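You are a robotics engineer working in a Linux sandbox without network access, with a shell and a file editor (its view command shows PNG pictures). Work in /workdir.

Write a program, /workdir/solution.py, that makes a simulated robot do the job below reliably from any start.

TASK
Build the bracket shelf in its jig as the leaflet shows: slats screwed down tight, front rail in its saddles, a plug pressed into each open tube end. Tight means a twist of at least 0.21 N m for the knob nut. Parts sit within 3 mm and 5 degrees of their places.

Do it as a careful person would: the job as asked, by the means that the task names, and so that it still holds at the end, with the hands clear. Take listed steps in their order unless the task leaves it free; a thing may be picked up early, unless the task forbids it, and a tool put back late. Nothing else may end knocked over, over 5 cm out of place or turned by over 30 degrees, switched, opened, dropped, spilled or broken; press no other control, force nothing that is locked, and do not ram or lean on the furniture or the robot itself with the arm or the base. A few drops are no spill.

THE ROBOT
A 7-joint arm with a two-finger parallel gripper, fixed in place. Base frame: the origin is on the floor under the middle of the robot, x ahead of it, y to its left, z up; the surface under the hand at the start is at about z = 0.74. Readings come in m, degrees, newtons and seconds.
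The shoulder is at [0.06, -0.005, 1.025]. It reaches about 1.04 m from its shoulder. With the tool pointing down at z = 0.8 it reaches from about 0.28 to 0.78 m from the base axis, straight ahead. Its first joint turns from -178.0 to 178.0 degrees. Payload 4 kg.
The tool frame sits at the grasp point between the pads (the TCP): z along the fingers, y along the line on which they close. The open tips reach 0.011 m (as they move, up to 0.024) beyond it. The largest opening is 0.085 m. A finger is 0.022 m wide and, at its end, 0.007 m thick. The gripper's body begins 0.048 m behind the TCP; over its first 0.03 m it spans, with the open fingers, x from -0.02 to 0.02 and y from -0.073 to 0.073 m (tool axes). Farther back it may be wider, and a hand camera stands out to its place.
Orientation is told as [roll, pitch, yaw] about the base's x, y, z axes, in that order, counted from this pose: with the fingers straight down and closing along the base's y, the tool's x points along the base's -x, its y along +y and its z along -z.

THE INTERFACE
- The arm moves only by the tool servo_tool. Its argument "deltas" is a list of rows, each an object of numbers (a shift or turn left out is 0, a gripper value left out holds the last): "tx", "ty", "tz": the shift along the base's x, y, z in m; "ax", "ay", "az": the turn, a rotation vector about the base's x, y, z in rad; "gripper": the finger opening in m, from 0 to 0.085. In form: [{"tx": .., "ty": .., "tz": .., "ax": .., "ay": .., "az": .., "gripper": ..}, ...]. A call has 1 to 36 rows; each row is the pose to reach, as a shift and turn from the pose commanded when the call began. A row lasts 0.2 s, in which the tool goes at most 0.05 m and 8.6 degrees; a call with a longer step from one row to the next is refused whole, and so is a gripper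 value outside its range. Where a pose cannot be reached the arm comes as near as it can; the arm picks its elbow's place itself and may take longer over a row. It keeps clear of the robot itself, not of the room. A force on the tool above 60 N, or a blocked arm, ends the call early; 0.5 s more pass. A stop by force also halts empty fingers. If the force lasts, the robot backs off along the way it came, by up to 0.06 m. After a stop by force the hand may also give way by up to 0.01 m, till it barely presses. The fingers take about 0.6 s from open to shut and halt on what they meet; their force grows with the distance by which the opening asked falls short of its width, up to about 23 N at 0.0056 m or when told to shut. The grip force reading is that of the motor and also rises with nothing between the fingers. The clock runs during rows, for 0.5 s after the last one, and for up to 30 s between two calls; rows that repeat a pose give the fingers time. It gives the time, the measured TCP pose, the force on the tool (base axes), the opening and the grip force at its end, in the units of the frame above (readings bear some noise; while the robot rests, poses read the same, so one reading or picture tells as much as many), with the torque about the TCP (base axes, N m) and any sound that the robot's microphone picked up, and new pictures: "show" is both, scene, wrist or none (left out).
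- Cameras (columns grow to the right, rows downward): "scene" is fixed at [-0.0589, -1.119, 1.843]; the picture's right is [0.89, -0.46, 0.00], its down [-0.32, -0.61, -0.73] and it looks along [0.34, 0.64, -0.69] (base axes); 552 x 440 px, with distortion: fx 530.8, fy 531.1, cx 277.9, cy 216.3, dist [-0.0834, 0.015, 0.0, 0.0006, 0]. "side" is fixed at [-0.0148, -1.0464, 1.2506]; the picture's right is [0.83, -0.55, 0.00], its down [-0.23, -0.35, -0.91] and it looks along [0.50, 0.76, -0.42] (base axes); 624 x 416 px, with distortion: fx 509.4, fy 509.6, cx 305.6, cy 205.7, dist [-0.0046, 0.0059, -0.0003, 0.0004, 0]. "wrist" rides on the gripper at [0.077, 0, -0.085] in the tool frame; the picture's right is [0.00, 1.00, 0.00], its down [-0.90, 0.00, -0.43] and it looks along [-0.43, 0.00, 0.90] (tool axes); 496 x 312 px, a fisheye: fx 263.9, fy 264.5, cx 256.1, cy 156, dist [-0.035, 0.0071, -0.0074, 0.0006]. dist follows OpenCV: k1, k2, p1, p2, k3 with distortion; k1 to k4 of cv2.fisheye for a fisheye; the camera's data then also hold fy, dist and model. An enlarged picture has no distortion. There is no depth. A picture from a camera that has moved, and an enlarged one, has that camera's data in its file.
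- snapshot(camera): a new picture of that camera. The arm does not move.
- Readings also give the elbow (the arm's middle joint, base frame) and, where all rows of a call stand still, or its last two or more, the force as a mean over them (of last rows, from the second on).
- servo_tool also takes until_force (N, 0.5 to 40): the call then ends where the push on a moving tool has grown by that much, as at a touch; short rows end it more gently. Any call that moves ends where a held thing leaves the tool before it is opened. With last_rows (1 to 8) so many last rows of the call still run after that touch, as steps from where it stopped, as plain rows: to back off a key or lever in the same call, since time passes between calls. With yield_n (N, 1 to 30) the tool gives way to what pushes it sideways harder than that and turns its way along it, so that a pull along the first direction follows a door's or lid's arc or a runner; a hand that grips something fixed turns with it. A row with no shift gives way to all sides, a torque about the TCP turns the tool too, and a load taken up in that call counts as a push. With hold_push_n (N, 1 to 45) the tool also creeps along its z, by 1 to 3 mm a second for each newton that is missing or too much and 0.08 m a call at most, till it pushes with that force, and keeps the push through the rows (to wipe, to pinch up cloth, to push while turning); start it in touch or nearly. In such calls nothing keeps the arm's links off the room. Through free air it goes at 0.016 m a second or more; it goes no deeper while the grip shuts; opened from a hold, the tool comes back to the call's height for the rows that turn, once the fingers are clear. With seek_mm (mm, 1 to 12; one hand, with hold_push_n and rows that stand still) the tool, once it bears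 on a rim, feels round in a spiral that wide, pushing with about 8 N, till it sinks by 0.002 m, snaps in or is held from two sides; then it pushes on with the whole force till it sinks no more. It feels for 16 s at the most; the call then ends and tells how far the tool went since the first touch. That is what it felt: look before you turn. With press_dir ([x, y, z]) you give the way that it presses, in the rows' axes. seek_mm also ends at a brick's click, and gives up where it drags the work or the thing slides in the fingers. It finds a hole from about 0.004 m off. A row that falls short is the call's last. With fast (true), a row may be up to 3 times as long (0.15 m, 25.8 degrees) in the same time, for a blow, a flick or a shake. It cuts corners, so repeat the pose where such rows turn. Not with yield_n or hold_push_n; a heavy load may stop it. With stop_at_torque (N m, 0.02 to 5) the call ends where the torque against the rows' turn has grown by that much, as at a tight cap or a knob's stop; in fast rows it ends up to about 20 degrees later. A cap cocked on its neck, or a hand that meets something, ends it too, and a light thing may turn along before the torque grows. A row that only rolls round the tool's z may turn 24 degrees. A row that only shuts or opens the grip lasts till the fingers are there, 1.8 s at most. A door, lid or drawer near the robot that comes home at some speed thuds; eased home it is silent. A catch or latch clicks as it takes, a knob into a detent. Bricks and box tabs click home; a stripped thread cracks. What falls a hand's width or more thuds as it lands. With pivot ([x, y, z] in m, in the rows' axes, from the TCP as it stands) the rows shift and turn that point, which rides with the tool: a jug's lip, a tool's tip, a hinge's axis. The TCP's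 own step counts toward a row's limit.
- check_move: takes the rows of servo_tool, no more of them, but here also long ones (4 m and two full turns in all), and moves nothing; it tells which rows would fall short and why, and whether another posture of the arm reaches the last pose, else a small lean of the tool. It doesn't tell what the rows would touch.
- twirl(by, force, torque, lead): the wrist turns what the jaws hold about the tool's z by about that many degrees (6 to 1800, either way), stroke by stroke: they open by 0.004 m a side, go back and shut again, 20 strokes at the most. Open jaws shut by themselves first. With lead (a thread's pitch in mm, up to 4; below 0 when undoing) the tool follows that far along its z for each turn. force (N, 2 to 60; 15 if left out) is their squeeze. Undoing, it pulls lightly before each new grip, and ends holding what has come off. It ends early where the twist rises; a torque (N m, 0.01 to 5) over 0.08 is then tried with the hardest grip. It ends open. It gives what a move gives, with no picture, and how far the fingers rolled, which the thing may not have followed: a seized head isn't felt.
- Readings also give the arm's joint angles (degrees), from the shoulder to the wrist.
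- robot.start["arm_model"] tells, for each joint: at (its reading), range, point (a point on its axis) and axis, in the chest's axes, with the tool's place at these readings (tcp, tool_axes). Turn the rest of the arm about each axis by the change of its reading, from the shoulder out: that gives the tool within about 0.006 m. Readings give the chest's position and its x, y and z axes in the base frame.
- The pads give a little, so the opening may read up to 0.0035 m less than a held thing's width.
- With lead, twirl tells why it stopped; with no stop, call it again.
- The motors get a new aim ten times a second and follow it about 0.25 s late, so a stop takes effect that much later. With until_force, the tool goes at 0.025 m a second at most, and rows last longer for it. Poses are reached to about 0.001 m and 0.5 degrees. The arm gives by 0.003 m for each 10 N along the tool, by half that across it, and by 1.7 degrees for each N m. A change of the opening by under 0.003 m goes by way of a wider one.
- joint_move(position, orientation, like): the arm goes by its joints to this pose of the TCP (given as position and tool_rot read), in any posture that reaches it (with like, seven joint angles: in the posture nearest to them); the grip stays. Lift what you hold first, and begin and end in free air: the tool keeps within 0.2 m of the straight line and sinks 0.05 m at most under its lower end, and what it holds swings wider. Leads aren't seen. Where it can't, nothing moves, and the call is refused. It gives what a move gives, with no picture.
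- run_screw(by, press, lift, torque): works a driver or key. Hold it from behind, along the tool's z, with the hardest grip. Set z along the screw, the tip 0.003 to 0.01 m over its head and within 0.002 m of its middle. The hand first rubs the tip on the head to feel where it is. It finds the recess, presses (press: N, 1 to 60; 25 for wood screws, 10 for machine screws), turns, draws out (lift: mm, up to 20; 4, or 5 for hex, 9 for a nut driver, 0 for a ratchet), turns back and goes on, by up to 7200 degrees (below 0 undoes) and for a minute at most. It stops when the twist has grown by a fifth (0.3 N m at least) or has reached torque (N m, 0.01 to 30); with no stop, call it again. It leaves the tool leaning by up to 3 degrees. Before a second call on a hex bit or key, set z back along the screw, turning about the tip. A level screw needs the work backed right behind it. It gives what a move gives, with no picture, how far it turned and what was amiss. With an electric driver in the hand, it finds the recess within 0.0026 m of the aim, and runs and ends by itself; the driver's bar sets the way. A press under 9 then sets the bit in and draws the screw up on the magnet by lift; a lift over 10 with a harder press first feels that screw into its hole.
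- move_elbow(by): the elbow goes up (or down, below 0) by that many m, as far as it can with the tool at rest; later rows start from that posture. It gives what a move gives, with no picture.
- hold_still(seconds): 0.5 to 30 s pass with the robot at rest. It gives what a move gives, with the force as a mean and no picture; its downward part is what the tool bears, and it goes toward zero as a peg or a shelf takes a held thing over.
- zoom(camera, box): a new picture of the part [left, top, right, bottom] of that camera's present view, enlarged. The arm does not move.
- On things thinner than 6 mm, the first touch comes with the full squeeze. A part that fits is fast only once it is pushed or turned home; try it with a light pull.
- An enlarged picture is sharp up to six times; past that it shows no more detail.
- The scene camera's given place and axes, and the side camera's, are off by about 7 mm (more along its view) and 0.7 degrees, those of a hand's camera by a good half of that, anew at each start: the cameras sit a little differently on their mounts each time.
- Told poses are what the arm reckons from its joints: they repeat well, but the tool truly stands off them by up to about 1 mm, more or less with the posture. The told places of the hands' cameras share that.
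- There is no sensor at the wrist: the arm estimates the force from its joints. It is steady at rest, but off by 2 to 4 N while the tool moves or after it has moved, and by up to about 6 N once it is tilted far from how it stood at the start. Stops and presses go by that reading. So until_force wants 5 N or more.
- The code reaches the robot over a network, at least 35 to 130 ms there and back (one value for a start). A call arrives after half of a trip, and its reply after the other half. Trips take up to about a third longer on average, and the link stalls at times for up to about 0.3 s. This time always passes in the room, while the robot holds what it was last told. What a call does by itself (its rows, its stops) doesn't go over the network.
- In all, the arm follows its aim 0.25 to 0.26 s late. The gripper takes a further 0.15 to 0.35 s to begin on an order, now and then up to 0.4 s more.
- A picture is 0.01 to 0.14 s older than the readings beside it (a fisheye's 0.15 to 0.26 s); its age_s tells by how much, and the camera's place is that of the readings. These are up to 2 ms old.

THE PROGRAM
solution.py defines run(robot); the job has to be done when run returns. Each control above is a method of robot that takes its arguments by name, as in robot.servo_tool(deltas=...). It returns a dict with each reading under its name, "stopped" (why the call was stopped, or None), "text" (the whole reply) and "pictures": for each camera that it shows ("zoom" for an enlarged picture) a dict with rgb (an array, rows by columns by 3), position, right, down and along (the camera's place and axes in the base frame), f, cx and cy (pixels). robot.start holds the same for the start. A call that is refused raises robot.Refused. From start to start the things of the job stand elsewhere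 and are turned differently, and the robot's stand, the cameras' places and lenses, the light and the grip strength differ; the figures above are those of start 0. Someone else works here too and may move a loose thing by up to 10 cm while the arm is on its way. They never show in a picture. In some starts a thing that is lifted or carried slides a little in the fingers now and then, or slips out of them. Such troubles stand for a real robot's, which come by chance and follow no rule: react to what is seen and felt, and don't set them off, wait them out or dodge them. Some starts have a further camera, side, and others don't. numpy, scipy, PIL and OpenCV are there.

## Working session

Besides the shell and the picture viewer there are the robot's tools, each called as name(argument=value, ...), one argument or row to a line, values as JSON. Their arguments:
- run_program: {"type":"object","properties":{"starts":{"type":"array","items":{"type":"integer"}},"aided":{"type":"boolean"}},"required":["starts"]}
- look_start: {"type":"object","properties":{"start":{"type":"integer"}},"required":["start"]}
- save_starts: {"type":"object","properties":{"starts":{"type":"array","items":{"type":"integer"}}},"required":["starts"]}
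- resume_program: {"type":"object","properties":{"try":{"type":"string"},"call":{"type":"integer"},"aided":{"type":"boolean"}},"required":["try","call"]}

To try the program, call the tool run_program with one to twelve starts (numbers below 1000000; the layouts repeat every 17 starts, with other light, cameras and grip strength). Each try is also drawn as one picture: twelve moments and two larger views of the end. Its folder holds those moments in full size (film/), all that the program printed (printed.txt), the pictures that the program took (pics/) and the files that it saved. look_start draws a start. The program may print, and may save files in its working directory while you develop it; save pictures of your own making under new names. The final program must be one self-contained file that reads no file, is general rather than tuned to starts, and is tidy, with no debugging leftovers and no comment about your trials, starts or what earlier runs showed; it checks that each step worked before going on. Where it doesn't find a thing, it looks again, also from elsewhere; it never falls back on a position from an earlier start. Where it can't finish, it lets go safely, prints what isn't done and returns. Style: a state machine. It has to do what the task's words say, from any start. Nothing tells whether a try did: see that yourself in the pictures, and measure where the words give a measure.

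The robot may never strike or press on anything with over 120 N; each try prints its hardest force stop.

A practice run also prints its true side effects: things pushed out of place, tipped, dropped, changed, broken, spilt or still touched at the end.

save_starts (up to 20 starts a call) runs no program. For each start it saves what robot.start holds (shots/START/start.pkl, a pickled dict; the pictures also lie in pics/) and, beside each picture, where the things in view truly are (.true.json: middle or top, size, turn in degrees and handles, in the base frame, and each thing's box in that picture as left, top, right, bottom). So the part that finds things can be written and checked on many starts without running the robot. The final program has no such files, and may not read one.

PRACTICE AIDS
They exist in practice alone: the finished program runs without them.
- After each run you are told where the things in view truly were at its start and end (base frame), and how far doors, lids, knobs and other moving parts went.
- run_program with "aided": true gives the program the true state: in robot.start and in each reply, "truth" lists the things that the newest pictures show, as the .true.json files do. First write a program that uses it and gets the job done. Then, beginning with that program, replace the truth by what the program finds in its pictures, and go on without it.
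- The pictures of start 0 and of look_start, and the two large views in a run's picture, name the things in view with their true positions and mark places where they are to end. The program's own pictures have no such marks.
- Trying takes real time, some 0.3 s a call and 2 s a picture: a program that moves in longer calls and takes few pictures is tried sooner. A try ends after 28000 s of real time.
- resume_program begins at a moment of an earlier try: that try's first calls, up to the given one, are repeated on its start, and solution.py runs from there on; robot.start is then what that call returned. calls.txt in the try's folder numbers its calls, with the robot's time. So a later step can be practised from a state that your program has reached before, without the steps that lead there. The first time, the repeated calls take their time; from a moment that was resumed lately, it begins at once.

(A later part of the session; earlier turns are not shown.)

```bash
cd /workdir; cat src/f_bench.py
```

```text
# ---------------------------------------------------------------- the bench and what lies on it

TABLE = shift(z=0.74)


def blue(tint):
    return ramp(-tint[..., 1] - tint[..., 2], -0.2, 0.5)


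# The cues below take tints that are counted from the bench top's.

def steel(tint):
    warmth = tint[..., 1] + tint[..., 2]
    return np.minimum(ramp(warmth, -0.1, -0.3), ramp(warmth, -0.85, -0.6))


def pine(tint):
    return ramp(tint[..., 2], 0.04, 0.13)


def red(tint):
    return ramp(tint[..., 1], 0.2, 0.5)


def black(tint):
    return np.minimum(ramp(tint[..., 0], -0.3, -0.6), steel(tint - 0.05))


def paper(tint):
    return np.minimum(ramp(tint[..., 1] + tint[..., 2], -0.05, -0.2), ramp(tint[..., 0], -0.4, -0.1))


LOOKALIKES = {BRACKET, RAIL, PLUG, POCKET, LEAFLET}, {SLAT}, {KNOB}


class Kind:
    """A kind of part: its shape, its looks, and the ways it can be laid on the bench, the handiest first.

    The shape is the same in symmetry turns about its z, and in rolls turns about its length.
    """

    def __init__(self, name, count, shape, cue, tone, rests, symmetry=1, rolls=1):
        self.name, self.count, self.shape, self.cue, self.tone = name, count, shape, cue, np.array(tone)
        self.rests, self.symmetry, self.rolls = rests, symmetry, rolls
        self.small = np.ptp(shape.points(1), axis=0).max() < 0.05
        self.core = shape.core(0.0015 if self.small else 0.004)

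    def righted(self, place):
        """The same place, told with the most upright of the part's like sides on top."""
        middle = self.shape.points(1).mean(axis=0)
        return max((place @ about(middle, turn("x", 360 * k / self.rolls)) for k in range(self.rolls)), key=lambda twin: twin[2, 2])


PLUG_IN_HOLDER = shift(z=0.020)
PLUG_LYING = shift(z=0.0122) @ turn("y", -77.5)

BRACKETS = Kind("bracket", 2, BRACKET, steel, WARMER, [shift(0.11, 0.11 * face, 0.0125) @ turn("x", 90 * face) for face in (-1, 1)])
SLATS = Kind("slat", 2, SLAT, pine, (0, -0.2, -0.9), [np.eye(4)], symmetry=2, rolls=2)
RAILS = Kind("rail", 1, RAIL, steel, WARMER, [np.eye(4)], symmetry=2, rolls=4)
KNOBS = Kind("knob", 4, KNOB, red, LESS_RED, [np.eye(4), shift(z=0.010) @ turn("y", -77), shift(z=0.0145) @ turn("y", -95)], symmetry=5)
PLUGS = Kind("plug", 6, PLUG, black, (0.6, 0.55, 0.55), [PLUG_LYING, shift(z=0.0125) @ turn("y", -90), shift(z=0.014)], symmetry=4)

# How the parts are laid out for the job, and the turns in which they are sought.
LAID_OUT = {BRACKETS: (BRACKETS.rests, range(0, 360, 3)), SLATS: (SLATS.rests, range(0, 180, 2)), RAILS: (RAILS.rests, range(0, 180, 2)),
            KNOBS: (KNOBS.rests[:1], [0]), PLUGS: ([PLUG_IN_HOLDER], range(0, 90, 10))}

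# Where the camera looks on a tour: a point in the jig's frame, from how far, and the yaws and leans to choose from.
TOUR = (((-0.075, 0, 0.08), 0.36, (180,), (20, 30)), ((-0.10, -0.42, 0), 0.40, (-135, -90, -45), (0, 12)),
        ((-0.06, -0.20, 0), 0.40, (-135, -90, -45), (0, 12)), ((-0.075, 0, 0.08), 0.32, (-110, -90), (15, 25)),
        ((-0.24, -0.05, 0), 0.40, (-90, -45, 0), (0, 12)), ((-0.075, 0, 0.08), 0.34, (-20, 0, 20), (-20, -10, 0)),
        ((-0.12, 0.42, 0), 0.40, (-45, 0, 45), (0, 12)), ((-0.10, 0.22, 0), 0.40, (0, 45), (0, 12)),
        ((-0.075, 0, 0.08), 0.32, (45, 65), (15, 25)))
WIDER_TOUR = (((0.2, 0.42, 0), 0.45, (0, 30, 60), (-10, -20, -30)), ((0.2, 0.15, 0), 0.45, (-30, 0, 30), (-10, -20, -30)),
              ((-0.06, 0, 0.03), 0.5, (-90, -110, -70), (-42, -35)), ((-0.075, 0, 0.1), 0.48, (-45, 0, 45), (0, 10, -10)),
              ((-0.08, 0, 0.03), 0.42, (-30, 30, -45, 45), (-40, -30)), ((-0.06, 0, 0.03), 0.5, (90, 110, 70), (-42, -35)),
              ((0.1, -0.45, 0), 0.48, (-60, -30, 0), (-10, -20, -30)))


class Part(Thing):
    """A part of the shelf; it is loose until it has been built in."""

    def __init__(self, kind, place):
        super().__init__(kind.shape, place)
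        self.kind, self.loose = kind, True

    @property
    def upright(self):
        return self.place[2, 2] > 0.95


class Bench:
    """Knows where things are, and takes the hand about among them."""

    def __init__(self, arm):
        self.arm, self.planner = arm, arm.planner
        self.jig, self.top, self.walls = (Thing(shape, np.eye(4)) for shape in (JIG, BENCH, WALLS))
        self.fixtures, self.parts = [self.jig, self.top, self.walls], []

    def place_jig(self, place):
        self.jig.place = self.top.place = self.walls.place = place

    def things(self, *left_out):
        return [thing for thing in self.fixtures + self.parts if thing not in left_out]

    def standing(self, *left_out):
        """What rises far enough from the bench to hide things."""
        return [thing for thing in self.things(self.top, self.walls, *left_out)
                if thing.corners[:, 2].max() > self.jig.place[2, 3] + 0.06]

    def loose(self, kind):
        return [part for part in self.parts if part.kind is kind and part.loose]

    def missing(self, kind):
        return kind.count - sum(part.kind is kind for part in self.parts)

    def risk(self, points):
        """How bad a fall from some points would be: the higher and the nearer to an open edge of the bench, the worse."""
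        x, y, z = apply(inv(self.jig.place), points).T
        return z + 4 * np.clip(0.05 + 0.3 * z - np.minimum(x - BENCH_AREA[0], y - BENCH_AREA[2]), 0, None)

    def cost(self, tools, onward=()):
        """How awkward it is for the arm to follow some poses and then the handiest of some onward ways."""
        balls, things = self.arm.balls(), self.things()
        cost, joints = self.planner.posture(tools, self.arm.joints, balls, things)
        if joints is None or not onward:
            return cost
        return cost + min(self.planner.posture(way, joints, balls, things)[0] for way in onward)

    def way_out(self, tool):
        """The pose at the end of the best straight way from a pose into the open."""
        balls, things = self.arm.balls(), self.things()
        back = -tool[:3, 2]
        ways = [(0, 0, 1), back, back * (1, 1, 0) + (0, 0, 0.05)] + [frame[:3, 0] + (0, 0, 0.1) for frame in spun(self.jig.place, 8)]
        options = [(0, tool)]
        for way in ways:
            line = [pose(length * np.divide(way, norm(way))) @ tool for length in np.arange(0, 0.25, 0.01)]
            gaps = self.planner.hand_gap(line, balls, things)
            for end in (4, 8, 12, 18, 24):
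                if gaps[:end].min() > min(gaps[0] - MM, 0.008) and np.isfinite(self.cost(line[:end + 1:2])):
                    options.append((min(gaps[end], 0.06) - gaps[0] - 0.001 * end, line[end]))
        return max(options, key=lambda option: option[0])[1]

    def go(self, tools):
        """Takes the tool to the first of some poses, in a posture from which it can follow the rest."""
        arm, things = self.arm, self.things()

        def arrives(poses):
            _, joints = self.planner.posture(poses, arm.joints, arm.balls(), things)
            return joints is not None and arm.travel(poses[0], joints, things, self.risk)

        if not arrives(tools):
            arm.line(self.way_out(arm.aim), step=0.015)
            if not arrives([self.way_out(tools[0]), *tools]):
                raise Setback("there is no free way for the arm")
            arm.line(tools[0], step=0.015)

    def look_from(self, tools, points=None):
        """A view from the handiest of some poses, or None if none can be reached."""
        gaps = self.planner.hand_gap(tools, self.arm.balls(), self.things())
        costs = [self.cost([tool]) if gap > 0.02 else np.inf for tool, gap in zip(tools, gaps)]
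        if not np.isfinite(min(costs)):
            return None
        self.go([tools[np.argmin(costs)]])
        return self.arm.look(points)

    def tour(self, stops):
        """Views from well above anything that may lie on the bench."""
        unseen = Thing(UNSEEN, self.jig.place)
        self.arm.open_to(0.085)
        self.fixtures.append(unseen)
        try:
            views = [self.look_from([viewpoint(self.jig.place @ pose(point), distance, yaw, lean) for yaw in yaws for lean in leans])
                     for point, distance, yaws, leans in stops]
        finally:
            self.fixtures.remove(unseen)
        return [view for view in views if view]

    def close_ups(self, part, count=3):
        """Enlarged views of a part from directions well apart, with as little in the way as may be."""
        middle, core, others = part.middle, apply(part.place, part.kind.core), self.things(part)
        frame = pose(middle, self.jig.place[:3, :3])
        around = np.vstack([part.corners + step for step in (-0.015, 0.015)])
        tools = [viewpoint(frame, distance, yaw, lean) for distance in ((0.2, 0.28, 0.4) if part.kind.small else (0.3, 0.38))
                 for yaw in range(0, 360, 30) for lean in (25, 0, -25, -45, -60)]
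        eyes = np.array([(tool @ MOUNT)[:3, 3] for tool in tools])
        open_view = np.array([np.mean(~np.any([other.hides(core, eye) for other in others], axis=0)) for eye in eyes])
        distances = norm(eyes - middle, axis=1)
        directions, merit, views = (eyes - middle) / distances[:, None], open_view - distances, []
        while len(views) < count and merit.max() > -0.1:
            best = np.flatnonzero(merit > merit.max() - 0.15)
            view = self.look_from([tools[index] for index in best], around)
            if view is None:
                merit[best] = -1
            else:
                views.append(view)
                way = view.camera[:3, 3] - middle
                merit -= 2 * np.clip(directions @ way / norm(way) - 0.6, 0, None)
        return views


class Finder:
    """Finds the jig and the parts in the hand camera's views, and enters them on the bench."""

    def __init__(self, bench):
        self.bench, self.arm = bench, bench.arm
        self.wood = None    # the bench top's tint

    def spot_jig(self, picture):
        """Finds about where the jig stands from a picture of the whole scene."""
        view = View(picture, camera_place(picture))
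        found = Plan([view], TABLE, (0, 1.0, -0.9, 0.6), 0.011, 0.006).search(blue, JIG, np.eye(4), range(0, 360, 5), band=0.015)
        if not found:
            raise Setback("the jig is not in sight")
        turned = [found[0][1] @ about((-0.078, 0, 0), turn("z", angle)) for angle in (0, 90, 180, 270)]
        self.bench.place_jig(max((cover(view, blue(tints(view.rgb)), JIG, place) for place in turned), key=lambda pair: pair[0])[1])

    def calibrate(self, views):
        """Finds the jig exactly, and how the hand camera sits: the jig tells its turn, the fingers its shift."""
        place = cover(views[0], blue(tints(views[0].rgb)), JIG, self.bench.jig.place)[1]
        place, agreement, error = fit_edges(views, JIG, place, (10, 10, 1, 0, 0, 2), (15, 10, 6, 4, 2), WARMER,
                                            mount_doubt=(4, 4, 5, 0.5, 0.5, 0.5))
        for _ in range(3):
            fingers = [View(view.picture, MOUNT @ self.arm.mount_error @ error) for view in views]
            shifted = fit_edges(fingers, pad_edges(self.arm.opening), np.eye(4), np.zeros(6), (2, 1, 0.7), BRIGHTER,
                                mount_doubt=(2, 2, 2, 0, 0, 0))[2]
            for view in views:
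                view.camera = view.camera @ shifted
            place, agreement, turned = fit_edges(views, JIG, place, (3, 3, 3, 0.1, 0.1, 1), (3, 1.5, 1.5), WARMER,
                                                 mount_doubt=(0, 0, 0, 0.5, 0.5, 0.5))
            error = error @ shifted @ turned
        if agreement < 0.5:
            raise Setback("the jig is not where the fixed camera shows it")
        self.bench.place_jig(place)
        self.arm.mount_error = self.arm.mount_error @ error

    def find_leaflet(self, views):
        jig = self.bench.jig
        plan = Plan(views, jig.place, BENCH_AREA, 0, 0.004, [jig])
        self.wood = np.median(plan.tints[plan.seen], axis=0)
        feet = plan.search(lambda tint: paper(tint - self.wood), LEAFLET_FOOT, np.eye(4), range(-30, 31, 2), band=0.012)
        fits = [fit_edges(views, LEAFLET, foot @ LEAFLET_LEAN, (10, 10, 0, 0, 2, 3), (20, 10, 5, 3), things=[jig], axes=foot)
                for _, foot in feet[:5]]
        place, agreement, _ = max(fits, key=lambda result: result[1], default=(None, 0, None))
        if agreement > 0.45:
            self.bench.fixtures.append(Thing(LEAFLET, place))

    def evidence(self, view, part):
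        """What each pixel says for or against a part being there; steel mirrors its surroundings, so little speaks against it."""
        bench, cue = self.bench, part.kind.cue
        group = next(group for group in LOOKALIKES if part.shape in group)
        explained = view.silhouette([thing for thing in bench.things(part) if thing.shape in group], margin=1)
        evidence = cue(tints(view.rgb) - self.wood)
        return np.where(evidence < 0, 0.7 if cue is steel else 2, view.silhouette([bench.top]) & ~explained) * evidence

    def colour_share(self, part, views):
        """How much of a part shows its colour in the views, as far as it is in sight."""
        core, others = apply(part.place, part.kind.core), self.bench.things(part, self.bench.top)
        cues = np.concatenate([map_coordinates(part.kind.cue(tints(view.rgb) - self.wood), view.pixels(core).T[::-1], order=0)
                               [view.shows(core, others)] for view in views])
        return np.mean(cues > 0) if len(cues) else 0.0

    def confirm(self, part, views, doubt=3.0):
        """Tells whether a part at rest is seen near its known place, and if so corrects that."""
        bench = self.bench
        views = sorted(views, key=lambda view: norm(view.camera[:3, 3] - part.middle))[:3]
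        spin = 30 if part.kind is KNOBS else 4
        on_bench = part.corners[:, 2].max() < bench.jig.place[2, 3] + 0.04
        tilt, tone = (0, part.kind.tone) if on_bench else (2, np.zeros(3))
        place, agreement, _ = fit_edges(views, part.shape, part.place, (doubt, doubt, 0.7, tilt, tilt, spin), (2 * doubt, doubt, 2, 1.2, 1),
                                        tone, bench.standing(part), axes=pose(part.middle, bench.jig.place[:3, :3]))
        known, part.place = part.place, place
        if agreement < 0.35 or self.colour_share(part, views) < 0.4:
            part.place = known
        return part.place is place

    def find_laid_out(self, views):
        """Enters the parts that lie the way they are laid out for the job."""
        bench = self.bench
        plan = Plan(views, bench.jig.place, BENCH_AREA, 0.02, 0.003, bench.standing())
        for kind, (rests, turns) in LAID_OUT.items():
            found = [pair for rest in rests for pair in plan.search(lambda tint: kind.cue(tint - self.wood), kind.shape, rest, turns)]
            for score, place in sorted(found, key=lambda pair: -pair[0]):
                if not bench.missing(kind) or score < 0.45:
                    break
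                part, points = Part(kind, place), apply(place, kind.shape.points(0.008))
                overlap = max((np.mean(other.distance(points) < 0.002) for other in bench.parts), default=0)
                if overlap < 0.15 and self.confirm(part, views, 4.0):
                    bench.parts.append(part)
        bench.fixtures += [Thing(PEDESTAL, plug.place) for plug in bench.loose(PLUGS)]

    def survey(self):
        """The first look over the bench."""
        views = self.bench.tour(TOUR)
        if len(views) < 4:
            raise Setback("the bench cannot be looked over")
        self.calibrate(views)
        self.find_leaflet(views)
        self.find_laid_out(views)

    def hull(self, part, views, frame, low, high, cell):
        bench = self.bench
        return Hull(views, [self.evidence(view, part) for view in views], frame, low, high, cell, bench.things(part, bench.top, bench.walls))

    def identify(self, part):
        """Looks closely round the known place of a part; tells whether it is there, however it lies, and if so corrects its place."""
        bench, kind = self.bench, part.kind
        views = bench.close_ups(part)
        if len(views) < 2:
            return False
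        corners, margin = apply(inv(bench.jig.place), part.corners), 0.02 if kind.small else 0.05
        hull = self.hull(part, views, bench.jig.place, np.maximum(corners.min(axis=0) - margin, (-1, -1, 0)), corners.max(axis=0) + margin,
                         0.0012 if kind.small else 0.004)
        results, others = [], bench.things(part, bench.top)
        for score, place in hull.search(kind.core, 12):
            place, agreement, _ = fit_edges(views, part.shape, place, (3, 3, 3, 8, 8, 8), (4, 3, 2, 1.5, 1) if kind.small else (10, 7, 5, 3, 2, 1.5),
                                            kind.tone, others, axes=pose(Thing(part.shape, place).middle))
            results.append((agreement + hull.score(kind.core, place), agreement, place))
        _, agreement, place = max(results, key=lambda result: result[0])
        part.place = kind.righted(place)
        return agreement > 0.35 and self.colour_share(part, views) > (0.8 if kind.small else 0.4)

    def hunt(self, kind, views):
        """Enters the missing parts of a kind, wherever and however they have come to lie."""
        bench = self.bench
        hull = self.hull(Part(kind, np.eye(4)), views, bench.jig.place, *BENCH_SPACE, 0.007)
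        for _ in range(6):
            score, place = hull.search(kind.core, 1)[0]
            if not bench.missing(kind) or score < 0.05:
                break
            part = Part(kind, place)
            hull.clear(part)
            bench.parts.append(part)
            seen = False
            try:
                seen = self.identify(part)
            finally:
                if not seen:
                    bench.parts.remove(part)

    def search(self):
        """Looks over the bench anew: forgets the loose parts that have gone, and finds the missing ones."""
        bench = self.bench
        views = bench.tour(TOUR + WIDER_TOUR)
        bench.parts = [part for part in bench.parts if not part.loose or self.confirm(part, views) or self.identify(part)]
        for kind in filter(bench.missing, LAID_OUT):
            self.hunt(kind, views)
```

```bash
cd /workdir; cat src/g_hand.py src/h_steps.py src/i_machine.py
```

```text
# ---------------------------------------------------------------- handling parts

def from_above(point, yaw, width):
    """A grasp straight down with the fingertips at a point and the camera towards yaw."""
    return pose(point) @ turn("z", yaw) @ DOWN @ shift(z=-fingertip(width))


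class Grip:
    """A way to take a part.

    grasps are poses of the tool in the part's frame, the best first. The hand comes with
    that opening, takes a last look from hover away, and shuts on that width.
    """

    def __init__(self, grasps, width, opening, hover):
        self.grasps, self.width, self.opening, self.hover = grasps, width, opening, hover


BRACKET_BY_SIDE = Grip([shift(-0.076, -face * 0.0095, 0.1875) @ turn("x", -90 * face) @ from_above((0, 0, 0), yaw, 0.025)
                        for yaw in (0, 180) for face in (1, -1)], 0.025, 0.045, 0.1)
BRACKET_BY_TOP = Grip([from_above((-0.076, 0, 0.179), 0, 0.025)], 0.025, 0.06, 0.09)
SLAT_BY_EDGES = Grip([from_above((x, 0, z), 0, 0.055) for z in (0.003, 0.0075) for x in (0.032, 0.05, 0.01)], 0.055, 0.065, 0.08)
RAIL_BY_MIDDLE = Grip([from_above((x, 0, 0.008), 0, 0.025) for x in (0, 0.03)], 0.025, 0.042, 0.1)
KNOB_BY_HEAD = Grip([from_above((0, 0, 0.009), yaw, 0.029) for yaw in (90, -90)], 0.029, 0.045, 0.06)
PLUG_BY_TOP = Grip([from_above((0, 0, 0.002), 0, 0.025)], 0.025, 0.042, 0.05)
PLUG_ASLANT = Grip([shift(-0.003, 0, 0.0105) @ turn("y", 50) @ from_above((0, 0, 0), 180, 0.025)], 0.025, 0.042, 0.05)
PLUG_BY_SIDE = Grip([shift(-0.0095, 0, 0.0135) @ turn("y", 90) @ from_above((0, 0, 0), 180, 0.025)], 0.025, 0.042, 0.05)


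class Hand:
    """Picks parts up, keeps an eye on them, and lets them go."""

    def __init__(self, arm, bench):
        self.arm, self.bench = arm, bench
        self.origin = None      # the place that the held part was taken from

    def choose(self, part, grip, goals):
        """The part's place and a grasp on it that is clear of other things and handy here and at one of the goals."""
        bench, options = self.bench, []
        wide, shut, others = hand_balls(grip.opening), hand_balls(grip.width), bench.things(part, bench.top)
        for place, (rank, grasp) in itertools.product(spun(part.place, part.kind.symmetry), enumerate(grip.grasps)):
            tool = place @ grasp
            way = [tool @ shift(z=-back) for back in (grip.hover, 0.6 * grip.hover, 0.03, 0.015, 0)]
            gap = min(bench.planner.hand_gap(way, wide, others).min(), bench.planner.hand_gap([tool], shut, others)[0])
            if gap > 1.2 * MM and tool[2, 2] < -0.3 and bench.planner.hand_gap([tool], shut, [bench.top])[0] > 0.5 * MM:
                options.append((2 * rank + 60 / (gap / MM + 1), [way[0], tool, raised(tool, 0.06)], place, grasp))
        best = np.inf, None
        for penalty, way, place, grasp in sorted(options, key=lambda option: option[0]):
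            if penalty < best[0]:
                onward = [[raised(goal @ grasp, 0.05), goal @ grasp] for goal in goals]
                best = min(best, (penalty + bench.cost(way, onward), (place, grasp)), key=lambda pair: pair[0])
        if best[1] is None:
            raise Setback(f"the {part.kind.name} cannot be reached")
        return best[1]

    def pick(self, part, grip, goals=()):
        """Takes a part that is to go to one of some places, after a last look at it from just above."""
        arm, bench = self.arm, self.bench
        part.place, grasp = self.choose(part, grip, goals)
        arm.open_to(grip.opening)
        tool = part.place @ grasp
        bench.go([tool @ shift(z=-grip.hover), tool, raised(tool, 0.06)])
        if bench.refine(part, [arm.look(part.corners)], 2.5) < 0.45:
            raise Setback(f"the {part.kind.name} is no longer where it was seen")
        tool = part.place @ grasp
        arm.line(tool @ shift(z=-0.035))
        if arm.feel(tool, 10):
            raise Setback(f"the fingers met something beside the {part.kind.name}")
        arm.open_to(0)
        if not -0.004 < arm.opening - grip.width < 0.002:
            raise Setback(f"the fingers shut to {arm.opening / MM:.0f} mm on the {part.kind.name}")
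        self.origin = part.place
        bench.parts.remove(part)
        arm.held, arm.grasp = part, grasp @ pose((inv(tool) @ arm.tool)[:3, 3] * [1, 0, 1])
        arm.line(raised(arm.aim, 0.05), step=0.012)

    def carry(self, places, offset):
        """Brings the held part near the handiest of some places, the tool offset along its own axes; gives that place."""
        ways = [[place @ self.arm.grasp @ pose(offset), place @ self.arm.grasp] for place in places]
        best = int(np.argmin([self.bench.cost(way) for way in ways]))
        self.bench.go(ways[best])
        return places[best]

    def check_grasp(self, view):
        """Corrects how the held part sits in the fingers, where it may have slid or pivoted."""
        arm, part = self.arm, self.arm.held
        expected, pads = arm.aim @ inv(arm.grasp), arm.aim @ shift(z=0.015)
        spin = 10 if part.kind is KNOBS else 1
        fits = [fit([view], part.shape, expected, (1.5, 0.5, 0.4, 0.5, 1, spin), (3, 2, 1, 0.7), axes=pads)]
        if fits[0][1] < 0.8:
            fits += [fit([view], part.shape, pads @ shift(z=sag) @ turn("y", pivot) @ inv(pads) @ expected,
                         (4, 0.5, 3, 0.5, 4, spin), (8, 5, 3, 2, 1, 0.7), axes=pads) for sag in (0, 0.005) for pivot in (0, -8, 8)]
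        place, agreement, _ = max(fits, key=lambda result: result[1] + 0.08 * (result is fits[0]))
        if agreement < 0.4:
            raise Setback(f"the {part.kind.name} has shifted in the fingers")
        part.place, arm.grasp = place, inv(place) @ arm.aim

    def lower(self, place, above, force):
        """Sets the held part down from that far above a place; tells how far short of it the part has stopped."""
        arm = self.arm
        goal = place @ arm.grasp
        arm.settle(raised(goal, above))
        arm.feel(raised(goal, -0.003), force, step=0.004)
        return arm.short_of(goal, (0, 0, -1))

    def hand_over(self):
        """Counts the held part as lying where it now is."""
        arm = self.arm
        if arm.held:
            arm.held.place = arm.tool @ inv(arm.grasp)
            self.bench.parts.append(arm.held)
            arm.held = None

    def release(self, back=0.05):
        """Opens the fingers and draws them back."""
        arm = self.arm
        self.hand_over()
        arm.open_to(min(arm.opening + 0.016, 0.065))
        arm.line(arm.aim @ shift(z=-back), step=0.015)

    def put_at(self, place):
        """Sets the held part down at a place where it rests by itself."""
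        part = self.arm.held
        self.bench.go([raised(place @ self.arm.grasp, 0.05), place @ self.arm.grasp])
        if self.lower(place, 0.015, 6) > 0.012:
            raise Setback(f"something is in the way of the {part.kind.name}")
        self.release()
        part.place = place

    def put_down(self, rest, room, next_grasp):
        """Lays the held part on a free spot of the bench top, the way rest says, handy for the next grasp."""
        arm, bench = self.arm, self.bench
        balls, others = arm.balls(arm.opening + 0.02), bench.things(bench.top)
        best = np.inf, None
        for rank, spot in enumerate(bench.free_spots(room)[::4]):
            if 2 * rank > best[0] - 10:
                break
            for place in (turned @ rest for turned in spun(spot, 8)):
                way, onward = ([raised(tool, 0.05), tool, tool @ shift(z=-0.05)] for tool in (place @ arm.grasp, place @ next_grasp))
                if bench.planner.hand_gap(way + onward, balls, others).min() > 0.015:
                    best = min(best, (2 * rank + bench.cost(way, [onward]), place), key=lambda pair: pair[0])
        if best[1] is None:
            raise Setback(f"there is no free spot for the {arm.held.kind.name}")
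        self.put_at(best[1])


# ---------------------------------------------------------------- the leaflet's steps

SIDES = {"left": 1, "right": -1}


class Step:
    """Brings one part to its seat, which is given in the jig's frame."""

    kind = grip = None

    def __init__(self, hand, name, seat):
        self.hand, self.arm, self.bench = hand, hand.arm, hand.bench
        self.name, self.local_seat = name, seat
        self.part, self.done = None, False

    @property
    def seat(self):
        return self.bench.jig.place @ self.local_seat

    @property
    def seats(self):
        """The places at which the part sits right."""
        return spun(self.seat, self.kind.symmetry)

    def preference(self, part):
        """Of the loose parts, the one for which this is least is taken."""
        return norm(part.middle - self.bench.jig.middle)

    def fetch(self):
        self.hand.pick(self.part, self.grip, self.seats)

    def fit(self):
        raise NotImplementedError

    def check(self):
        """Looks whether the part sits where it belongs."""
        self.judge([self.arm.look(self.part.corners)])

    def judge(self, views):
        part = self.part
        seat = min(self.seats, key=lambda seat: apart(seat, part.place)[1])
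        place, agreement, _ = fit(views, part.shape, seat, (2, 2, 1, 1, 1, 30 if self.kind is KNOBS else 1), (5, 3, 1.5, 1),
                                  things=self.bench.things(part), axes=pose(Thing(part.shape, seat).middle))
        distance = norm(Thing(part.shape, place).middle - Thing(part.shape, seat).middle)
        if agreement < 0.4 or distance > 0.003:
            raise Setback(f"the {self.kind.name} is not seen at its place")
        part.place = seat

    def locate(self, view, shape, place, doubt=(2, 2, 0.7)):
        """Where a shape near the seat is as the hand now sees it; doubt counts along the jig's axes."""
        found, agreement, _ = fit([view], shape, place, (*doubt, 0, 0, 0), (2 * max(doubt), 3, 1.5, 0.7),
                                  things=[self.arm.held, *(part for part in self.bench.things() if part.shape is SLAT)],
                                  axes=self.bench.jig.place)
        if agreement < 0.35:
            raise Setback(f"the place for the {self.kind.name} is not where it should be")
        return found


class SetBracket(Step):
    kind, grip = BRACKETS, BRACKET_BY_TOP

    def fork(self, part):
        """Where a bracket that lies on one of its faces is stood up: across the fork on that side."""
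        face = np.sign(part.place[2, 1])
        return (self.bench.jig.place @ shift(-0.171, face * 0.11, 0.198) @ turn("z", face * 12) @ turn("y", 5)
                @ shift(0.12, 0, -0.175))

    def fetch(self):
        if not self.part.upright:
            self.stand_up()
        super().fetch()

    def stand_up(self):
        """Takes the bracket by its side and stands it in a fork of the jig, where it can be taken from above."""
        arm, hand, rest = self.arm, self.hand, self.fork(self.part)
        hand.pick(self.part, BRACKET_BY_SIDE, [rest])
        self.bench.go([raised(rest @ arm.grasp, 0.06), rest @ arm.grasp])
        hand.check_grasp(arm.look())
        goal = rest @ arm.grasp
        arm.line(raised(goal, 0.012))
        if not arm.feel(raised(goal, -0.005), 10) or arm.short_of(goal, (0, 0, -1)) > 0.005:
            raise Setback("the bracket did not come down in the fork")
        hand.release()
        arm.line(raised(arm.aim, 0.1))

    def fit(self):
        arm, seat = self.arm, self.seat
        hover = seat @ shift(-0.025, 0, 0.05) @ arm.grasp
        if apart(arm.aim, hover)[0] < 0.1:
            arm.line(hover)
        else:
            self.bench.go([hover, seat @ arm.grasp])
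        self.hand.check_grasp(arm.look())
        leaning = shift(x=-0.0015) @ about((0, 0, 0.1875), turn("y", -2.5)) @ arm.grasp
        arm.line(seat @ shift(-0.015, 0, 0.034) @ arm.grasp)
        arm.settle(raised(seat @ leaning, 0.034))
        if not arm.feel(raised(seat @ leaning, 0.016), 15):
            arm.feel(raised(seat @ arm.grasp, -0.002), 15)
        if arm.short_of(seat @ arm.grasp, (0, 0, -1)) > 0.003:
            raise Setback("the bracket's foot did not go into its socket")
        self.hand.release(back=0.09)


class PressPlug(Step):
    """Presses a plug into an end of a tube that the jig backs."""

    kind = PLUGS

    def __init__(self, hand, name, tube, end):
        super().__init__(hand, name, max(spun(tube.local_seat @ end, 4), key=lambda seat: seat[2, 0]))
        self.tube, self.level = tube, self.local_seat[2, 0] > 0.5
        self.grip = PLUG_BY_SIDE if self.level else PLUG_BY_TOP

    @property
    def seats(self):
        return [self.seat] if self.level else super().seats

    def preference(self, part):
        return norm(part.middle[:2]) + (part.upright == self.level)

    def fetch(self):
        if self.level and self.part.upright:
            self.hand.pick(self.part, PLUG_ASLANT)
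            self.hand.put_down(PLUG_LYING, 0.07, self.grip.grasps[0])
        super().fetch()

    def fit(self):
        arm, tube = self.arm, self.tube
        seat = self.hand.carry(self.seats, (0.045, 0, -0.012) if self.level else (-0.025, 0, -0.03))
        view = arm.look(np.vstack([apply(place, PLUG.points(1)) for place in (seat, arm.aim @ inv(arm.grasp))]))
        self.hand.check_grasp(view)
        mouth = self.locate(view, tube.kind.shape, tube.seat) @ inv(tube.seat) @ seat

        def tool(out, up=0.0):
            return raised(mouth @ shift(z=out) @ arm.grasp, up)

        arm.line(tool(0.028))
        arm.settle(tool(0.018))
        arm.heard = ""
        self.press(tool, -mouth[:3, 2])
        if "snap" not in arm.heard:
            arm.line(tool(0.03), step=0.005)
            raise Setback("the plug did not snap in")
        self.hand.release()

    def press(self, tool, way):
        arm = self.arm
        arm.feel(tool(-0.001), 6, step=0.003)
        if arm.short_of(tool(0), way) > 0.004:
            arm.follow([arm.aim] * 10, hold_push_n=12, seek_mm=3, press_dir=way.tolist())
        for overshoot in (0.005, 0.008):
            if "snap" not in arm.heard and arm.short_of(tool(0), way) < 0.004:
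                arm.follow([pose(overshoot * way) @ arm.tool] * 2)
        arm.follow([arm.tool])

    def check(self):
        self.judge([self.arm.look(apply(self.seat, 1.5 * PLUG.points(1)))])


class PressRailPlug(PressPlug):
    """The rail is loose in its saddles: the plug bears down on it so that it stays put under the push."""

    def press(self, tool, way):
        arm = self.arm
        arm.line(tool(0, 0.0005), step=0.003, rest=2)
        unloaded, pushed = arm.reading["mean force"][2], 0.0
        for down in (0.006, 0.008):
            arm.follow([tool(-pushed, -down / 2)] + [tool(-pushed, -down)] * 3)
            if arm.reading["mean force"][2] - unloaded < 5:
                break
            arm.follow([tool(-pushed - push, -down) for push in (0.002, 0.004, 0.006, 0.006)])
            pushed = -arm.short_of(tool(0), way)
            if "snap" in arm.heard:
                break
        arm.follow([raised(arm.tool, 0.0005)])
        if "snap" in arm.heard:
            arm.settle(pose((self.seat @ arm.grasp)[:3, 3], arm.aim[:3, :3]))


class LaySlat(Step):
    kind, grip = SLATS, SLAT_BY_EDGES

    def fit(self):
        arm = self.arm
        seat = self.hand.carry(self.seats, (0, -0.05, -0.05))
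        self.hand.check_grasp(arm.look())
        stud = seat @ shift(x=0.11)
        view = arm.look(apply(stud, [(0, 0, 0), (0, 0, 0.028), (0, 0.05, 0.065), (0, 0.08, 0.065)]))
        self.hand.check_grasp(view)
        seat = self.locate(view, STUD, stud) @ shift(x=-0.11)
        if self.hand.lower(seat, 0.032, 8) > 0.004:
            arm.follow([arm.aim] * 10, hold_push_n=10, seek_mm=3)
        if arm.short_of(seat @ arm.grasp, (0, 0, -1)) > 0.003:
            raise Setback("the slat did not go down over its studs")
        self.hand.release(back=0.08)


class ScrewKnob(Step):
    kind, grip = KNOBS, KNOB_BY_HEAD
    TORQUE = 0.32

    @property
    def seats(self):
        return spun(self.seat, 8)

    def fit(self):
        arm = self.arm
        seat = self.hand.carry(self.seats, (-0.025, 0, -0.03))
        view = arm.look(np.vstack([apply(seat, [(0, 0, 0), (0, 0, 0.013)]), apply(arm.aim @ inv(arm.grasp), 1.4 * KNOB.points(1))]))
        self.hand.check_grasp(view)
        seat = raised(self.locate(view, STUD, raised(seat, -0.015)), 0.015)
        arm.line(raised(seat @ arm.grasp, 0.022))
        if self.hand.lower(seat, 0.016, 6) > 0.009:
            arm.follow([arm.aim] * 6, hold_push_n=8, seek_mm=3)
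        if arm.short_of(seat @ arm.grasp, (0, 0, -1)) > 0.009:
            raise Setback("the knob did not go over its stud")
        self.hand.hand_over()
        self.part.place = seat
        for _ in range(6):
            reason = arm.call("twirl", by=1800, lead=1.0, torque=self.TORQUE)["stopped"]
            arm.aim = arm.tool
            if reason:
                break
        self.hand.release(back=0.04)
        if "torque asked for" not in (reason or ""):
            raise Setback(f"the knob did not come tight: {reason}")

    def check(self):
        self.judge([self.arm.look(apply(self.seat, 1.6 * KNOB.points(1)))])


class LayRail(Step):
    kind, grip = RAILS, RAIL_BY_MIDDLE

    def fit(self):
        seat = self.hand.carry(self.seats, (0, 0, -0.05))
        self.hand.check_grasp(self.arm.look())
        if self.hand.lower(seat, 0.018, 8) > 0.003:
            raise Setback("the rail did not go down between its saddles")
        self.hand.release()

    def check(self):
        self.judge([self.bench.look_at(self.seat, 0.25, (90, -90), (0, 10, -10))])


def leaflet(hand):
    """The steps in the leaflet's order."""
    brackets = {side: SetBracket(hand, f"{side} bracket", shift(0, sign * 0.11, 0.012)) for side, sign in SIDES.items()}
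    rows = dict(zip(("back", "front"), STUDS_X))
    rail = LayRail(hand, "front rail", shift(SADDLE_X, 0, 0.212) @ turn("z", 90))
    return [
        *brackets.values(),
        *(PressPlug(hand, f"plug in the {side} {name}", bracket, end)
          for name, end in (("upright", UPRIGHT_END), ("arm", ARM_END)) for side, bracket in brackets.items()),
        *(LaySlat(hand, f"{row} slat", shift(x, 0, 0.212) @ turn("z", 90)) for row, x in rows.items()),
        *(ScrewKnob(hand, f"{row} {side} knob nut", shift(x, sign * 0.11, 0.227)) for row, x in rows.items() for side, sign in SIDES.items()),
        rail,
        *(PressRailPlug(hand, f"plug in the rail's {side} end", rail, end) for side, end in zip(SIDES, RAIL_ENDS)),
    ]


# ---------------------------------------------------------------- the state machine

State = enum.Enum("State", "ORIENT CHOOSE SEARCH FETCH FIT CHECK RECOVER INSPECT FINISH END")


class Job:
    """Each state is a method that gives the next state; a setback leads to RECOVER."""

    TRIES = 6

    def __init__(self, robot):
        self.arm = Arm(robot)
        self.bench = Bench(self.arm)
        self.hand = Hand(self.arm, self.bench)
        self.steps, self.step, self.setbacks = leaflet(self.hand), None, 0

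    def run(self, state=State.ORIENT):
        while state is not State.END:
            try:
                state = getattr(self, state.name.lower())()
            except Setback as setback:
                print(f"{self.step.name if self.step else 'looking round'}: {setback}")
                self.setbacks += 1
                state = State.RECOVER if self.setbacks < self.TRIES else State.FINISH

    def orient(self):
        """Finds the jig and everything on the bench."""
        self.bench.spot_jig(self.arm.robot.start["pictures"]["scene"])
        self.bench.survey()
        return State.CHOOSE

    def choose(self):
        """Takes the first step that is not done, and a part for it."""
        self.step = step = next((step for step in self.steps if not step.done), None)
        if step is None:
            return State.INSPECT
        step.part = min(self.bench.loose(step.kind), key=step.preference, default=None)
        return State.FETCH if step.part else State.SEARCH

    def search(self):
        self.bench.survey()
        if not self.bench.loose(self.step.kind):
            raise Setback(f"no {self.step.kind.name} is in sight")
        return State.CHOOSE

    def fetch(self):
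        self.step.fetch()
        return State.FIT

    def fit(self):
        self.step.fit()
        return State.CHECK

    def check(self):
        self.step.check()
        self.step.done, self.step.part.loose, self.setbacks = True, False, 0
        return State.CHOOSE

    def recover(self):
        """Frees the hand."""
        arm = self.arm
        if self.bench.wood is None:
            return State.ORIENT
        if arm.held and arm.opening > 0.01:
            arm.feel(raised(arm.aim, 0.04), 15)
            self.hand.put_at(self.hand.origin)
        else:
            arm.held = None
            self.hand.release()
        return State.SEARCH

    def inspect(self):
        return State.FINISH

    def finish(self):
        for step in self.steps:
            if not step.done:
                print(f"not done: {step.name}")
        return State.END


def run(robot):
    Job(robot).run()
```

```bash
cd /workdir; cat dev/lib.py dev/dbg.py dev/full.py dev/stop.py dev/drop.py dev/y1.py dev/res.py dev/sub.py dev/show.py dev/g.sh; cat dev/t.py | head -60
```

```text
import glob, pickle, json, time, sys
src = "".join(open(f).read() for f in sorted(glob.glob('/workdir/src/[a-z]_*.py')))
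open('/tmp/_lib.py','w').write(src)
exec(compile(src, '/tmp/_lib.py', 'exec'))
np.set_printoptions(precision=4, suppress=True, linewidth=170)
sys.path.insert(0,'/workdir/dev')
from mont import mont
def start(k): return pickle.load(open(f'/workdir/shots/{k}/start.pkl','rb'))
def truth(k):
    seen=[]
    for f in glob.glob(f'/workdir/shots/{k}/pics/*.true.json'):
        for t in json.load(open(f))['things']:
            if not any(s['name']==t['name'] and s['centre']==t['centre'] for s in seen): seen.append(t)
    return seen
def xyh(T): return np.r_[T[:3,3]*1000, heading(T)].round(2)
def six(T): return np.r_[T[:3,3]*1000, np.degrees(Rotation.from_matrix(T[:3,:3]).as_rotvec())].round(2)
def draw(view, items, scale=1, things=()):
    im=np.ascontiguousarray(view.picture['rgb'])
    if scale!=1: im=cv2.resize(im,None,fx=scale,fy=scale,interpolation=cv2.INTER_CUBIC)
    else: im=im.copy()
    for shape,place in items:
        m=Match(view,shape,place,0.001,np.zeros(3),things)
        if m.count:
            for u in ((view.pixels(apply(place,m.points))+0.5)*scale-0.5).round().astype(int):
                if 0<=u[0]<im.shape[1] and 0<=u[1]<im.shape[0]: im[u[1],u[0]]=(0,255,0)
    return im
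def load(run, mount=None):
    S=pickle.load(open(f'/workdir/runs/{run}/shots.pkl','rb')); V=[]
    for s in S:
        if 'tool' in s:
            cam=s['camera'] if mount is None else s['camera']@inv(s['mount'])@mount
            v=View(s['picture'],cam,Thing(hand_shape(s['opening']+0.002),s['tool'])); v.tool=s['tool']; v.opening=s['opening']
        else: v=View(s['picture'],s['camera'])
        v.name=s['name']; V.append(v)
    return V
def coarse(run):
    l=[l for l in open(f'/workdir/runs/{run}/printed.txt') if l.startswith('coarse')][0]
    a=[float(x) for x in l.split('[')[1].split(']')[0].split()]
    return shift(*np.array(a[:3])*MM)@turn('z',a[3])
def edge_report(items, shape, reach=2.5, tone=np.zeros(3), least=8):
    """items: (view, place). Prints per straight edge the median outward miss in mm."""
    groups={}
    for vi,(view,place) in enumerate(items):
        m=Match(view,shape,place,reach*MM,tone,())
        if m.count<5: continue
        from scipy.spatial import cKDTree
        e=shape.edges[m.index]
        d=norm(view.camera[:3,3]-apply(place,m.points),axis=1)
        miss=-m.misses(place)/view.focal[0]*d*1000
        for row,x,c,imp in zip(e,miss,m.clear,m.importance):
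            if c<0.8 or imp<0.9: continue
            ax=np.abs(np.cross(row[3:6],row[6:9]))
            key=tuple('-' if ax[i]>0.99 else f'{row[i]*1000:.1f}' for i in range(3)) if ax.max()>0.99 and np.abs(row[3:9]).sum()<2.01 else ('round',f'{row[0]*100:.0f}' if abs(row[0])>0.03 else '',f'{row[2]*1000:.0f}')
            groups.setdefault(key+('hole' if row[10] else '',),{}).setdefault(vi,[]).append(x)
    for k,g in sorted(groups.items()):
        if sum(map(len,g.values()))>=least: print(' '.join(f'{x:>7}' for x in k),' '.join(f'{vi}:{np.median(v):+.2f}' for vi,v in g.items() if len(v)>1))
def state(run,name):
    class R:
        start={}
    class U(pickle.Unpickler):
        def persistent_load(s,k): return R if k=='ROBOT' else globals()[k]
    return U(open(f'/workdir/runs/{run}/state_{name}.pkl','rb')).load()[0]

import pickle, time
np.set_printoptions(precision=4, suppress=True, linewidth=170)
SHOTS = []
LOG=open('log.txt','a',buffering=1)
def log(*a): print(*a,file=LOG)
def xyh(T): return np.r_[T[:3,3]*1000, heading(T)].round(2)
def six(T): return np.r_[T[:3,3]*1000, np.degrees(Rotation.from_matrix(T[:3,:3]).as_rotvec())].round(2)
def tail(r): return ' | '.join(l[:200] for l in r['text'].split('\n') if l.strip() and (':' not in l[:16] or any(k in l for k in ('stop','press','sound','heard'))) and not l.startswith('joints allow'))
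_look = Arm.look
def _rec(self, *a, **k):
    v = _look(self, *a, **k)
    SHOTS.append(dict(name=f"{len(SHOTS)}", rgb=v.picture['rgb'], f=v.picture['f'], picture={k_:x for k_,x in v.picture.items()}, camera=v.camera.copy(), mount=self.mount_error.copy(), tool=self.aim.copy(), opening=self.opening, t=self.reading['t'], call=NCALL[0]))
    return v
Arm.look = _rec
_call = Arm.call
NCALL=[0]
VERBOSE=[True]
def _logged(self, control, **k):
    r = _call(self, control, **k); NCALL[0]+=1
    if VERBOSE[0] and 'position' in r:
        opts={a:b for a,b in k.items() if a not in('deltas','position','orientation','like')}
        log(f"  [{NCALL[0]}] {control[:5]} {len(k.get('deltas',[])) or ''} {opts or ''} t={r['t']} p={np.round(np.array(r['position'])*1000,1).tolist()} F={r['ft_force']} w={r['gripper_width']*1000:.1f}".replace(', ',' '), tail(r))
    return r
Arm.call = _logged
def save(): pickle.dump(SHOTS, open('shots.pkl','wb'))
SCENE_CAMS={}
def peek(arm, name, pt, half=40, cam='side'):
    if cam not in SCENE_CAMS: SCENE_CAMS[cam]=arm.robot.snapshot(camera=cam)['pictures'][cam]; NCALL[0]+=1
    p=SCENE_CAMS[cam]; u=View(p,camera_place(p)).pixels(np.array([pt]))[0]
    u=np.clip(u,[half,half*0.7],np.array(p['rgb'].shape[1::-1])-[half,half*0.7])
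    z=arm.robot.zoom(camera=cam,box=[int(u[0]-half),int(u[1]-half*0.7),int(u[0]+half),int(u[1]+half*0.7)])['pictures']['zoom']; NCALL[0]+=1
    SHOTS.append(dict(name=f"{len(SHOTS)}{name}", rgb=z['rgb'], f=z['f'], picture=z, camera=camera_place(z), call=NCALL[0]))
import io, base64, zlib
def _names():
    return {id(v):k for k,v in globals().items() if isinstance(v,(type,Shape,Kind,Grip)) or callable(v) and getattr(v,'__globals__',None) is globals()}
def snap(job,name):
    names=_names(); robot=job.arm.robot
    class P(pickle.Pickler):
        def persistent_id(s,o):
            return 'ROBOT' if o is robot else names.get(id(o))
    f=io.BytesIO(); job.arm.reading={k:v for k,v in job.arm.reading.items() if k!='pictures'}
    job.arm.lens=dict(job.arm.lens,rgb=job.arm.lens['rgb']*0); P(f).dump((job,NCALL[0]))
    open(f'state_{name}.pkl','wb').write(f.getvalue()); log('STATE',name,'call',NCALL[0],'t',job.arm.reading['t'])
def restore(robot):
    class U(pickle.Unpickler):
        def persistent_load(s,k): return robot if k=='ROBOT' else globals()[k]
    jobs=[U(io.BytesIO(zlib.decompress(base64.b64decode(s)))).load() for s in STATE]
    job,NCALL[0]=min(jobs,key=lambda j:abs(j[0].arm.reading['t']-robot.start.get('t',0))+100*norm(np.array(j[0].arm.reading['position'])-robot.start.get('position',0)))
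    return job
_fit=fit
def fit(views,shape,place,doubt,*a,**k):
    r=_fit(views,shape,place,doubt,*a,**k)
    if VERBOSE[0] and len(views)==1:
        ax=k.get('axes'); ax=place if ax is None else ax
        log('  fit',_names().get(id(shape)),six(inv(ax)@r[0]@inv(place)@ax),round(r[1],2))
        if SHOTS: SHOTS[-1].setdefault('fits',[]).append((_names().get(id(shape)),r[0],place))
    return r
_judge=Step.judge
def _j(self,views):
    log('  judge',self.name); return _judge(self,views)
Step.judge=_j

_choose=Job.choose; _recover=Job.recover
NS=[0]
def _c(self):
    k=sum(s.done for s in self.steps); NS[0]+=1; snap(self,f'{k}c{NCALL[0]}'); save(); log('== next; cpu',round(time.process_time()),'wall',round(time.time()-T0)); return _choose(self)
def _r(self):
    print('  (call',NCALL[0],'t',self.arm.reading['t'],')'); log('== RECOVER')
    snap(self,f'r{NCALL[0]}'); save()
    if STOP[0]:
        peek(self.arm,'s',self.bench.jig.middle,150,'scene'); return State.FINISH
    return _recover(self)
Job.choose=_c; Job.recover=_r
T0=time.time(); STOP=[False]
def run(robot):
    try:
        if 'STATE' in globals(): restore(robot).run(State[BEGIN])
        else: Job(robot).run()
    finally:
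        save(); print('end: calls',NCALL[0],'cpu',round(time.process_time()),'wall',round(time.time()-T0))
STOP[0]=True

# practice only: let go of a part at a random point of its carry
RNG=np.random.default_rng(int(time.time()*1e3)%100000)
DROP=[0]
_travel=Arm.travel
def _t(self,goal,joints,things):
    if not (self.held and DROP[0]): return _travel(self,goal,joints,things)
    DROP[0]-=1
    if DROP[0]: return _travel(self,goal,joints,things)
    route=self.planner.route(self.joints,joints,self.balls(),things)
    if route is None: raise Setback('no way')
    path=np.vstack([np.linspace(a,b,int(np.abs(b-a).max())+2) for a,b in zip([self.joints,*route],route)])
    i=int(RNG.uniform(0.03,1)*len(path)); q=path[i]; tool=self.planner.kinematics.forward(q)[0][0]
    _travel(self,tool,q,things)
    print('DROP',self.held.kind.name,'at',(tool[:3,3]*1000).round(),'share',round(i/len(path),2))
    held=self.held; self.held=None
    self.open_to(0.085); self.open_to(0); self.held=held
    self.follow([self.aim])
Arm.travel=_t

def run(robot):
    job=Job(robot); b=job.bench
    try:
        job.orient()
        S={s.name:s for s in job.steps}
        def do(name,drop=0):
            s=S[name]; log('==',name); DROP[0]=drop
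            try:
                s.part=min(b.loose(s.kind),key=s.preference)
                s.fetch(); s.fit(); s.check(); s.done=True; s.part.loose=False
            except Setback as e:
                print(name,':',e,NCALL[0])
                if job.arm.held: job.hand.release()
                if 'reached' in str(e): s.part.loose=False
            snap(job,f'c{NCALL[0]}')
        for n in ('left bracket','right bracket','back slat','front slat','front rail',"plug in the rail's left end","plug in the rail's right end"): do(n)
        for n in ('plug in the left upright','plug in the right upright','plug in the left upright','plug in the right upright'): do(n,1)
        for n in ('back left knob nut','back right knob nut','front left knob nut'): do(n,1)
        job.arm.open_to(0.085); log('TOUR',len(SHOTS)); b.tour(); snap(job,'end')
    finally: save()
import sys,base64,zlib,re
out=[]
begin='CHOOSE'
for a in sys.argv[1:]:
    if ':' not in a: begin=a; continue
    run,name=a.split(':')
    out.append(base64.b64encode(zlib.compress(open(f'/workdir/runs/{run}/state_{name}.pkl','rb').read())).decode())
    print(run,name)
open('/workdir/dev/state.py','w').write(f"\nSTATE={out!r}\nBEGIN={begin!r}\n")
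def sub(p,*pairs):
    p='/workdir/src/'+p; s=open(p).read()
    for a,b in pairs:
        assert s.count(a)==1,(p,a,s.count(a)); s=s.replace(a,b)
    open(p,'w').write(s)
exec(open('/workdir/dev/lib.py').read())
# usage: show.py cols scale run:idx,idx ... (idx may be negative or a:b); suffix n for no overlay
cols=int(sys.argv[1]); scale=float(sys.argv[2]); ims=[]; names=[]
for a in sys.argv[3:]:
    run,sel=a.split(':',1); S=pickle.load(open(f'/workdir/runs/{run}/shots.pkl','rb')); V=load(run)
    for t in sel.split(','):
        plain=t.endswith('n'); t=t.rstrip('n')
        idx=range(len(S))[slice(*[int(x) if x else None for x in t.split(':')])] if ':' in t else [int(t)%len(S)]
        for i in idx:
            items=[] if plain else [(globals()[n],p) for n,p,_ in S[i].get('fits',[]) if n in globals()]
            ims.append(draw(V[i],items,scale)); names.append(f"{run[:3]}/{run.split('start')[1]} #{S[i]['name']} c{S[i]['call']}")
mont(ims,cols,names)
g () 
{ 
    awk -v a="\\\\[$2\\\\]" -v b="\\\\[$3\\\\]" '$0~a{f=1} f{print} $0~b{exit}' runs/$1/log.txt | cut -c1-150;
    echo
}
exec(open('/workdir/dev/lib.py').read())
TRUE={'037_start6':dict(t=37,knob=[(628,122,750),(824,244,753),(258,-214,750)],plug=[(665,93,752),(248,136,752),(534,231,752),(797,36,752),(723,37,752)],slat=[(402,177,747)],rail=[(313,-55,972)]),
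'037_start7':dict(t=31,knob=[(136,-533,752)],plug=[(623,-136,752),(402,-237,752),(652,-65,772),(575,-756,755),(1018,-311,752)],slat=[(387,-477,932)],rail=[(260,-323,866)],bracket=[(57,-710,752),(399,-316,866)]),
'037_start8':dict(t=26,knob=[(201,-266,753),(-20,-433,750)],plug=[(296,-675,752),(843,-299,752),(905,-206,752),(315,-118,752)],slat=[(355,-439,933)],rail=[(180,-222,752)],bracket=[(-30,-667,752),(363,-281,866)]),
'037_start10':dict(t=38,knob=[(173,-553,750)],plug=[(653,-604,752),(351,-142,752),(689,39,772),(688,-621,752),(198,-543,752)],rail=[(254,-260,972)],bracket=[(398,-246,866),(242,-401,866)])}
LOOK=({BRACKET,RAIL,PLUG,LEAFLET,POCKET},{SLAT},{KNOB})
def evidence(b,view,kind,known):
    e=kind.cue(tints(view.rgb)-b.wood)
    g=next(g for g in LOOK if kind.shape in g)
    alike=[t for t in known if t.shape in g]
    if kind is PLUGS: alike+=[Thing(POCKET,t.place) for t in known if t.shape is PEDESTAL]
    e[(e>0)&(view.silhouette(alike,margin=1)|~view.silhouette([b.top]))]=0
    return e
if __name__=='__main__':
  ims=[];names=[]
  for run,T in TRUE.items():
    job=state(run,'end'); b=job.bench; V=load(run)[T['t']:]; J=b.jig.place
    for kind in KINDS:
        if kind.name not in T: continue
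        tr=np.array(T[kind.name])*MM
        known=[t for t in b.things() if not(getattr(t,'kind',None) is kind and (kind in(RAILS,SLATS) and not any(norm(t.middle-p.middle)<1e-6 and p.loose and kind is SLATS and norm(tr-t.middle,axis=1).min()>0.05 for p in b.parts) or norm(tr-t.middle,axis=1).min()<0.04))]
        known+=[p for p in b.parts if kind is SLATS and p.kind is SLATS and not p.loose and p not in known and run=='037_start6']
        t0=time.time(); E=[evidence(b,v,kind,known) for v in V]
        h=Hull(V,E,J,(-0.33,-0.6,0),(0.39,0.6,0.28),0.007,[k for k in known if k not in (b.top,b.walls)]); t1=time.time()
        for n in range(len(tr)+1):
            s,p=h.search(kind.shape,0.004)[0]; part=Part(kind,p); h.clear(part)
            d=norm(tr-part.middle,axis=1)
            print(run[4:],kind.name,round(s,2),((inv(J)@pose(part.middle))[:3,3]*1000).round(),'err',round(d.min()*1000),'tilt',round(np.degrees(np.arccos(p[2,2]))),f'{t1-t0:.1f}s')
```

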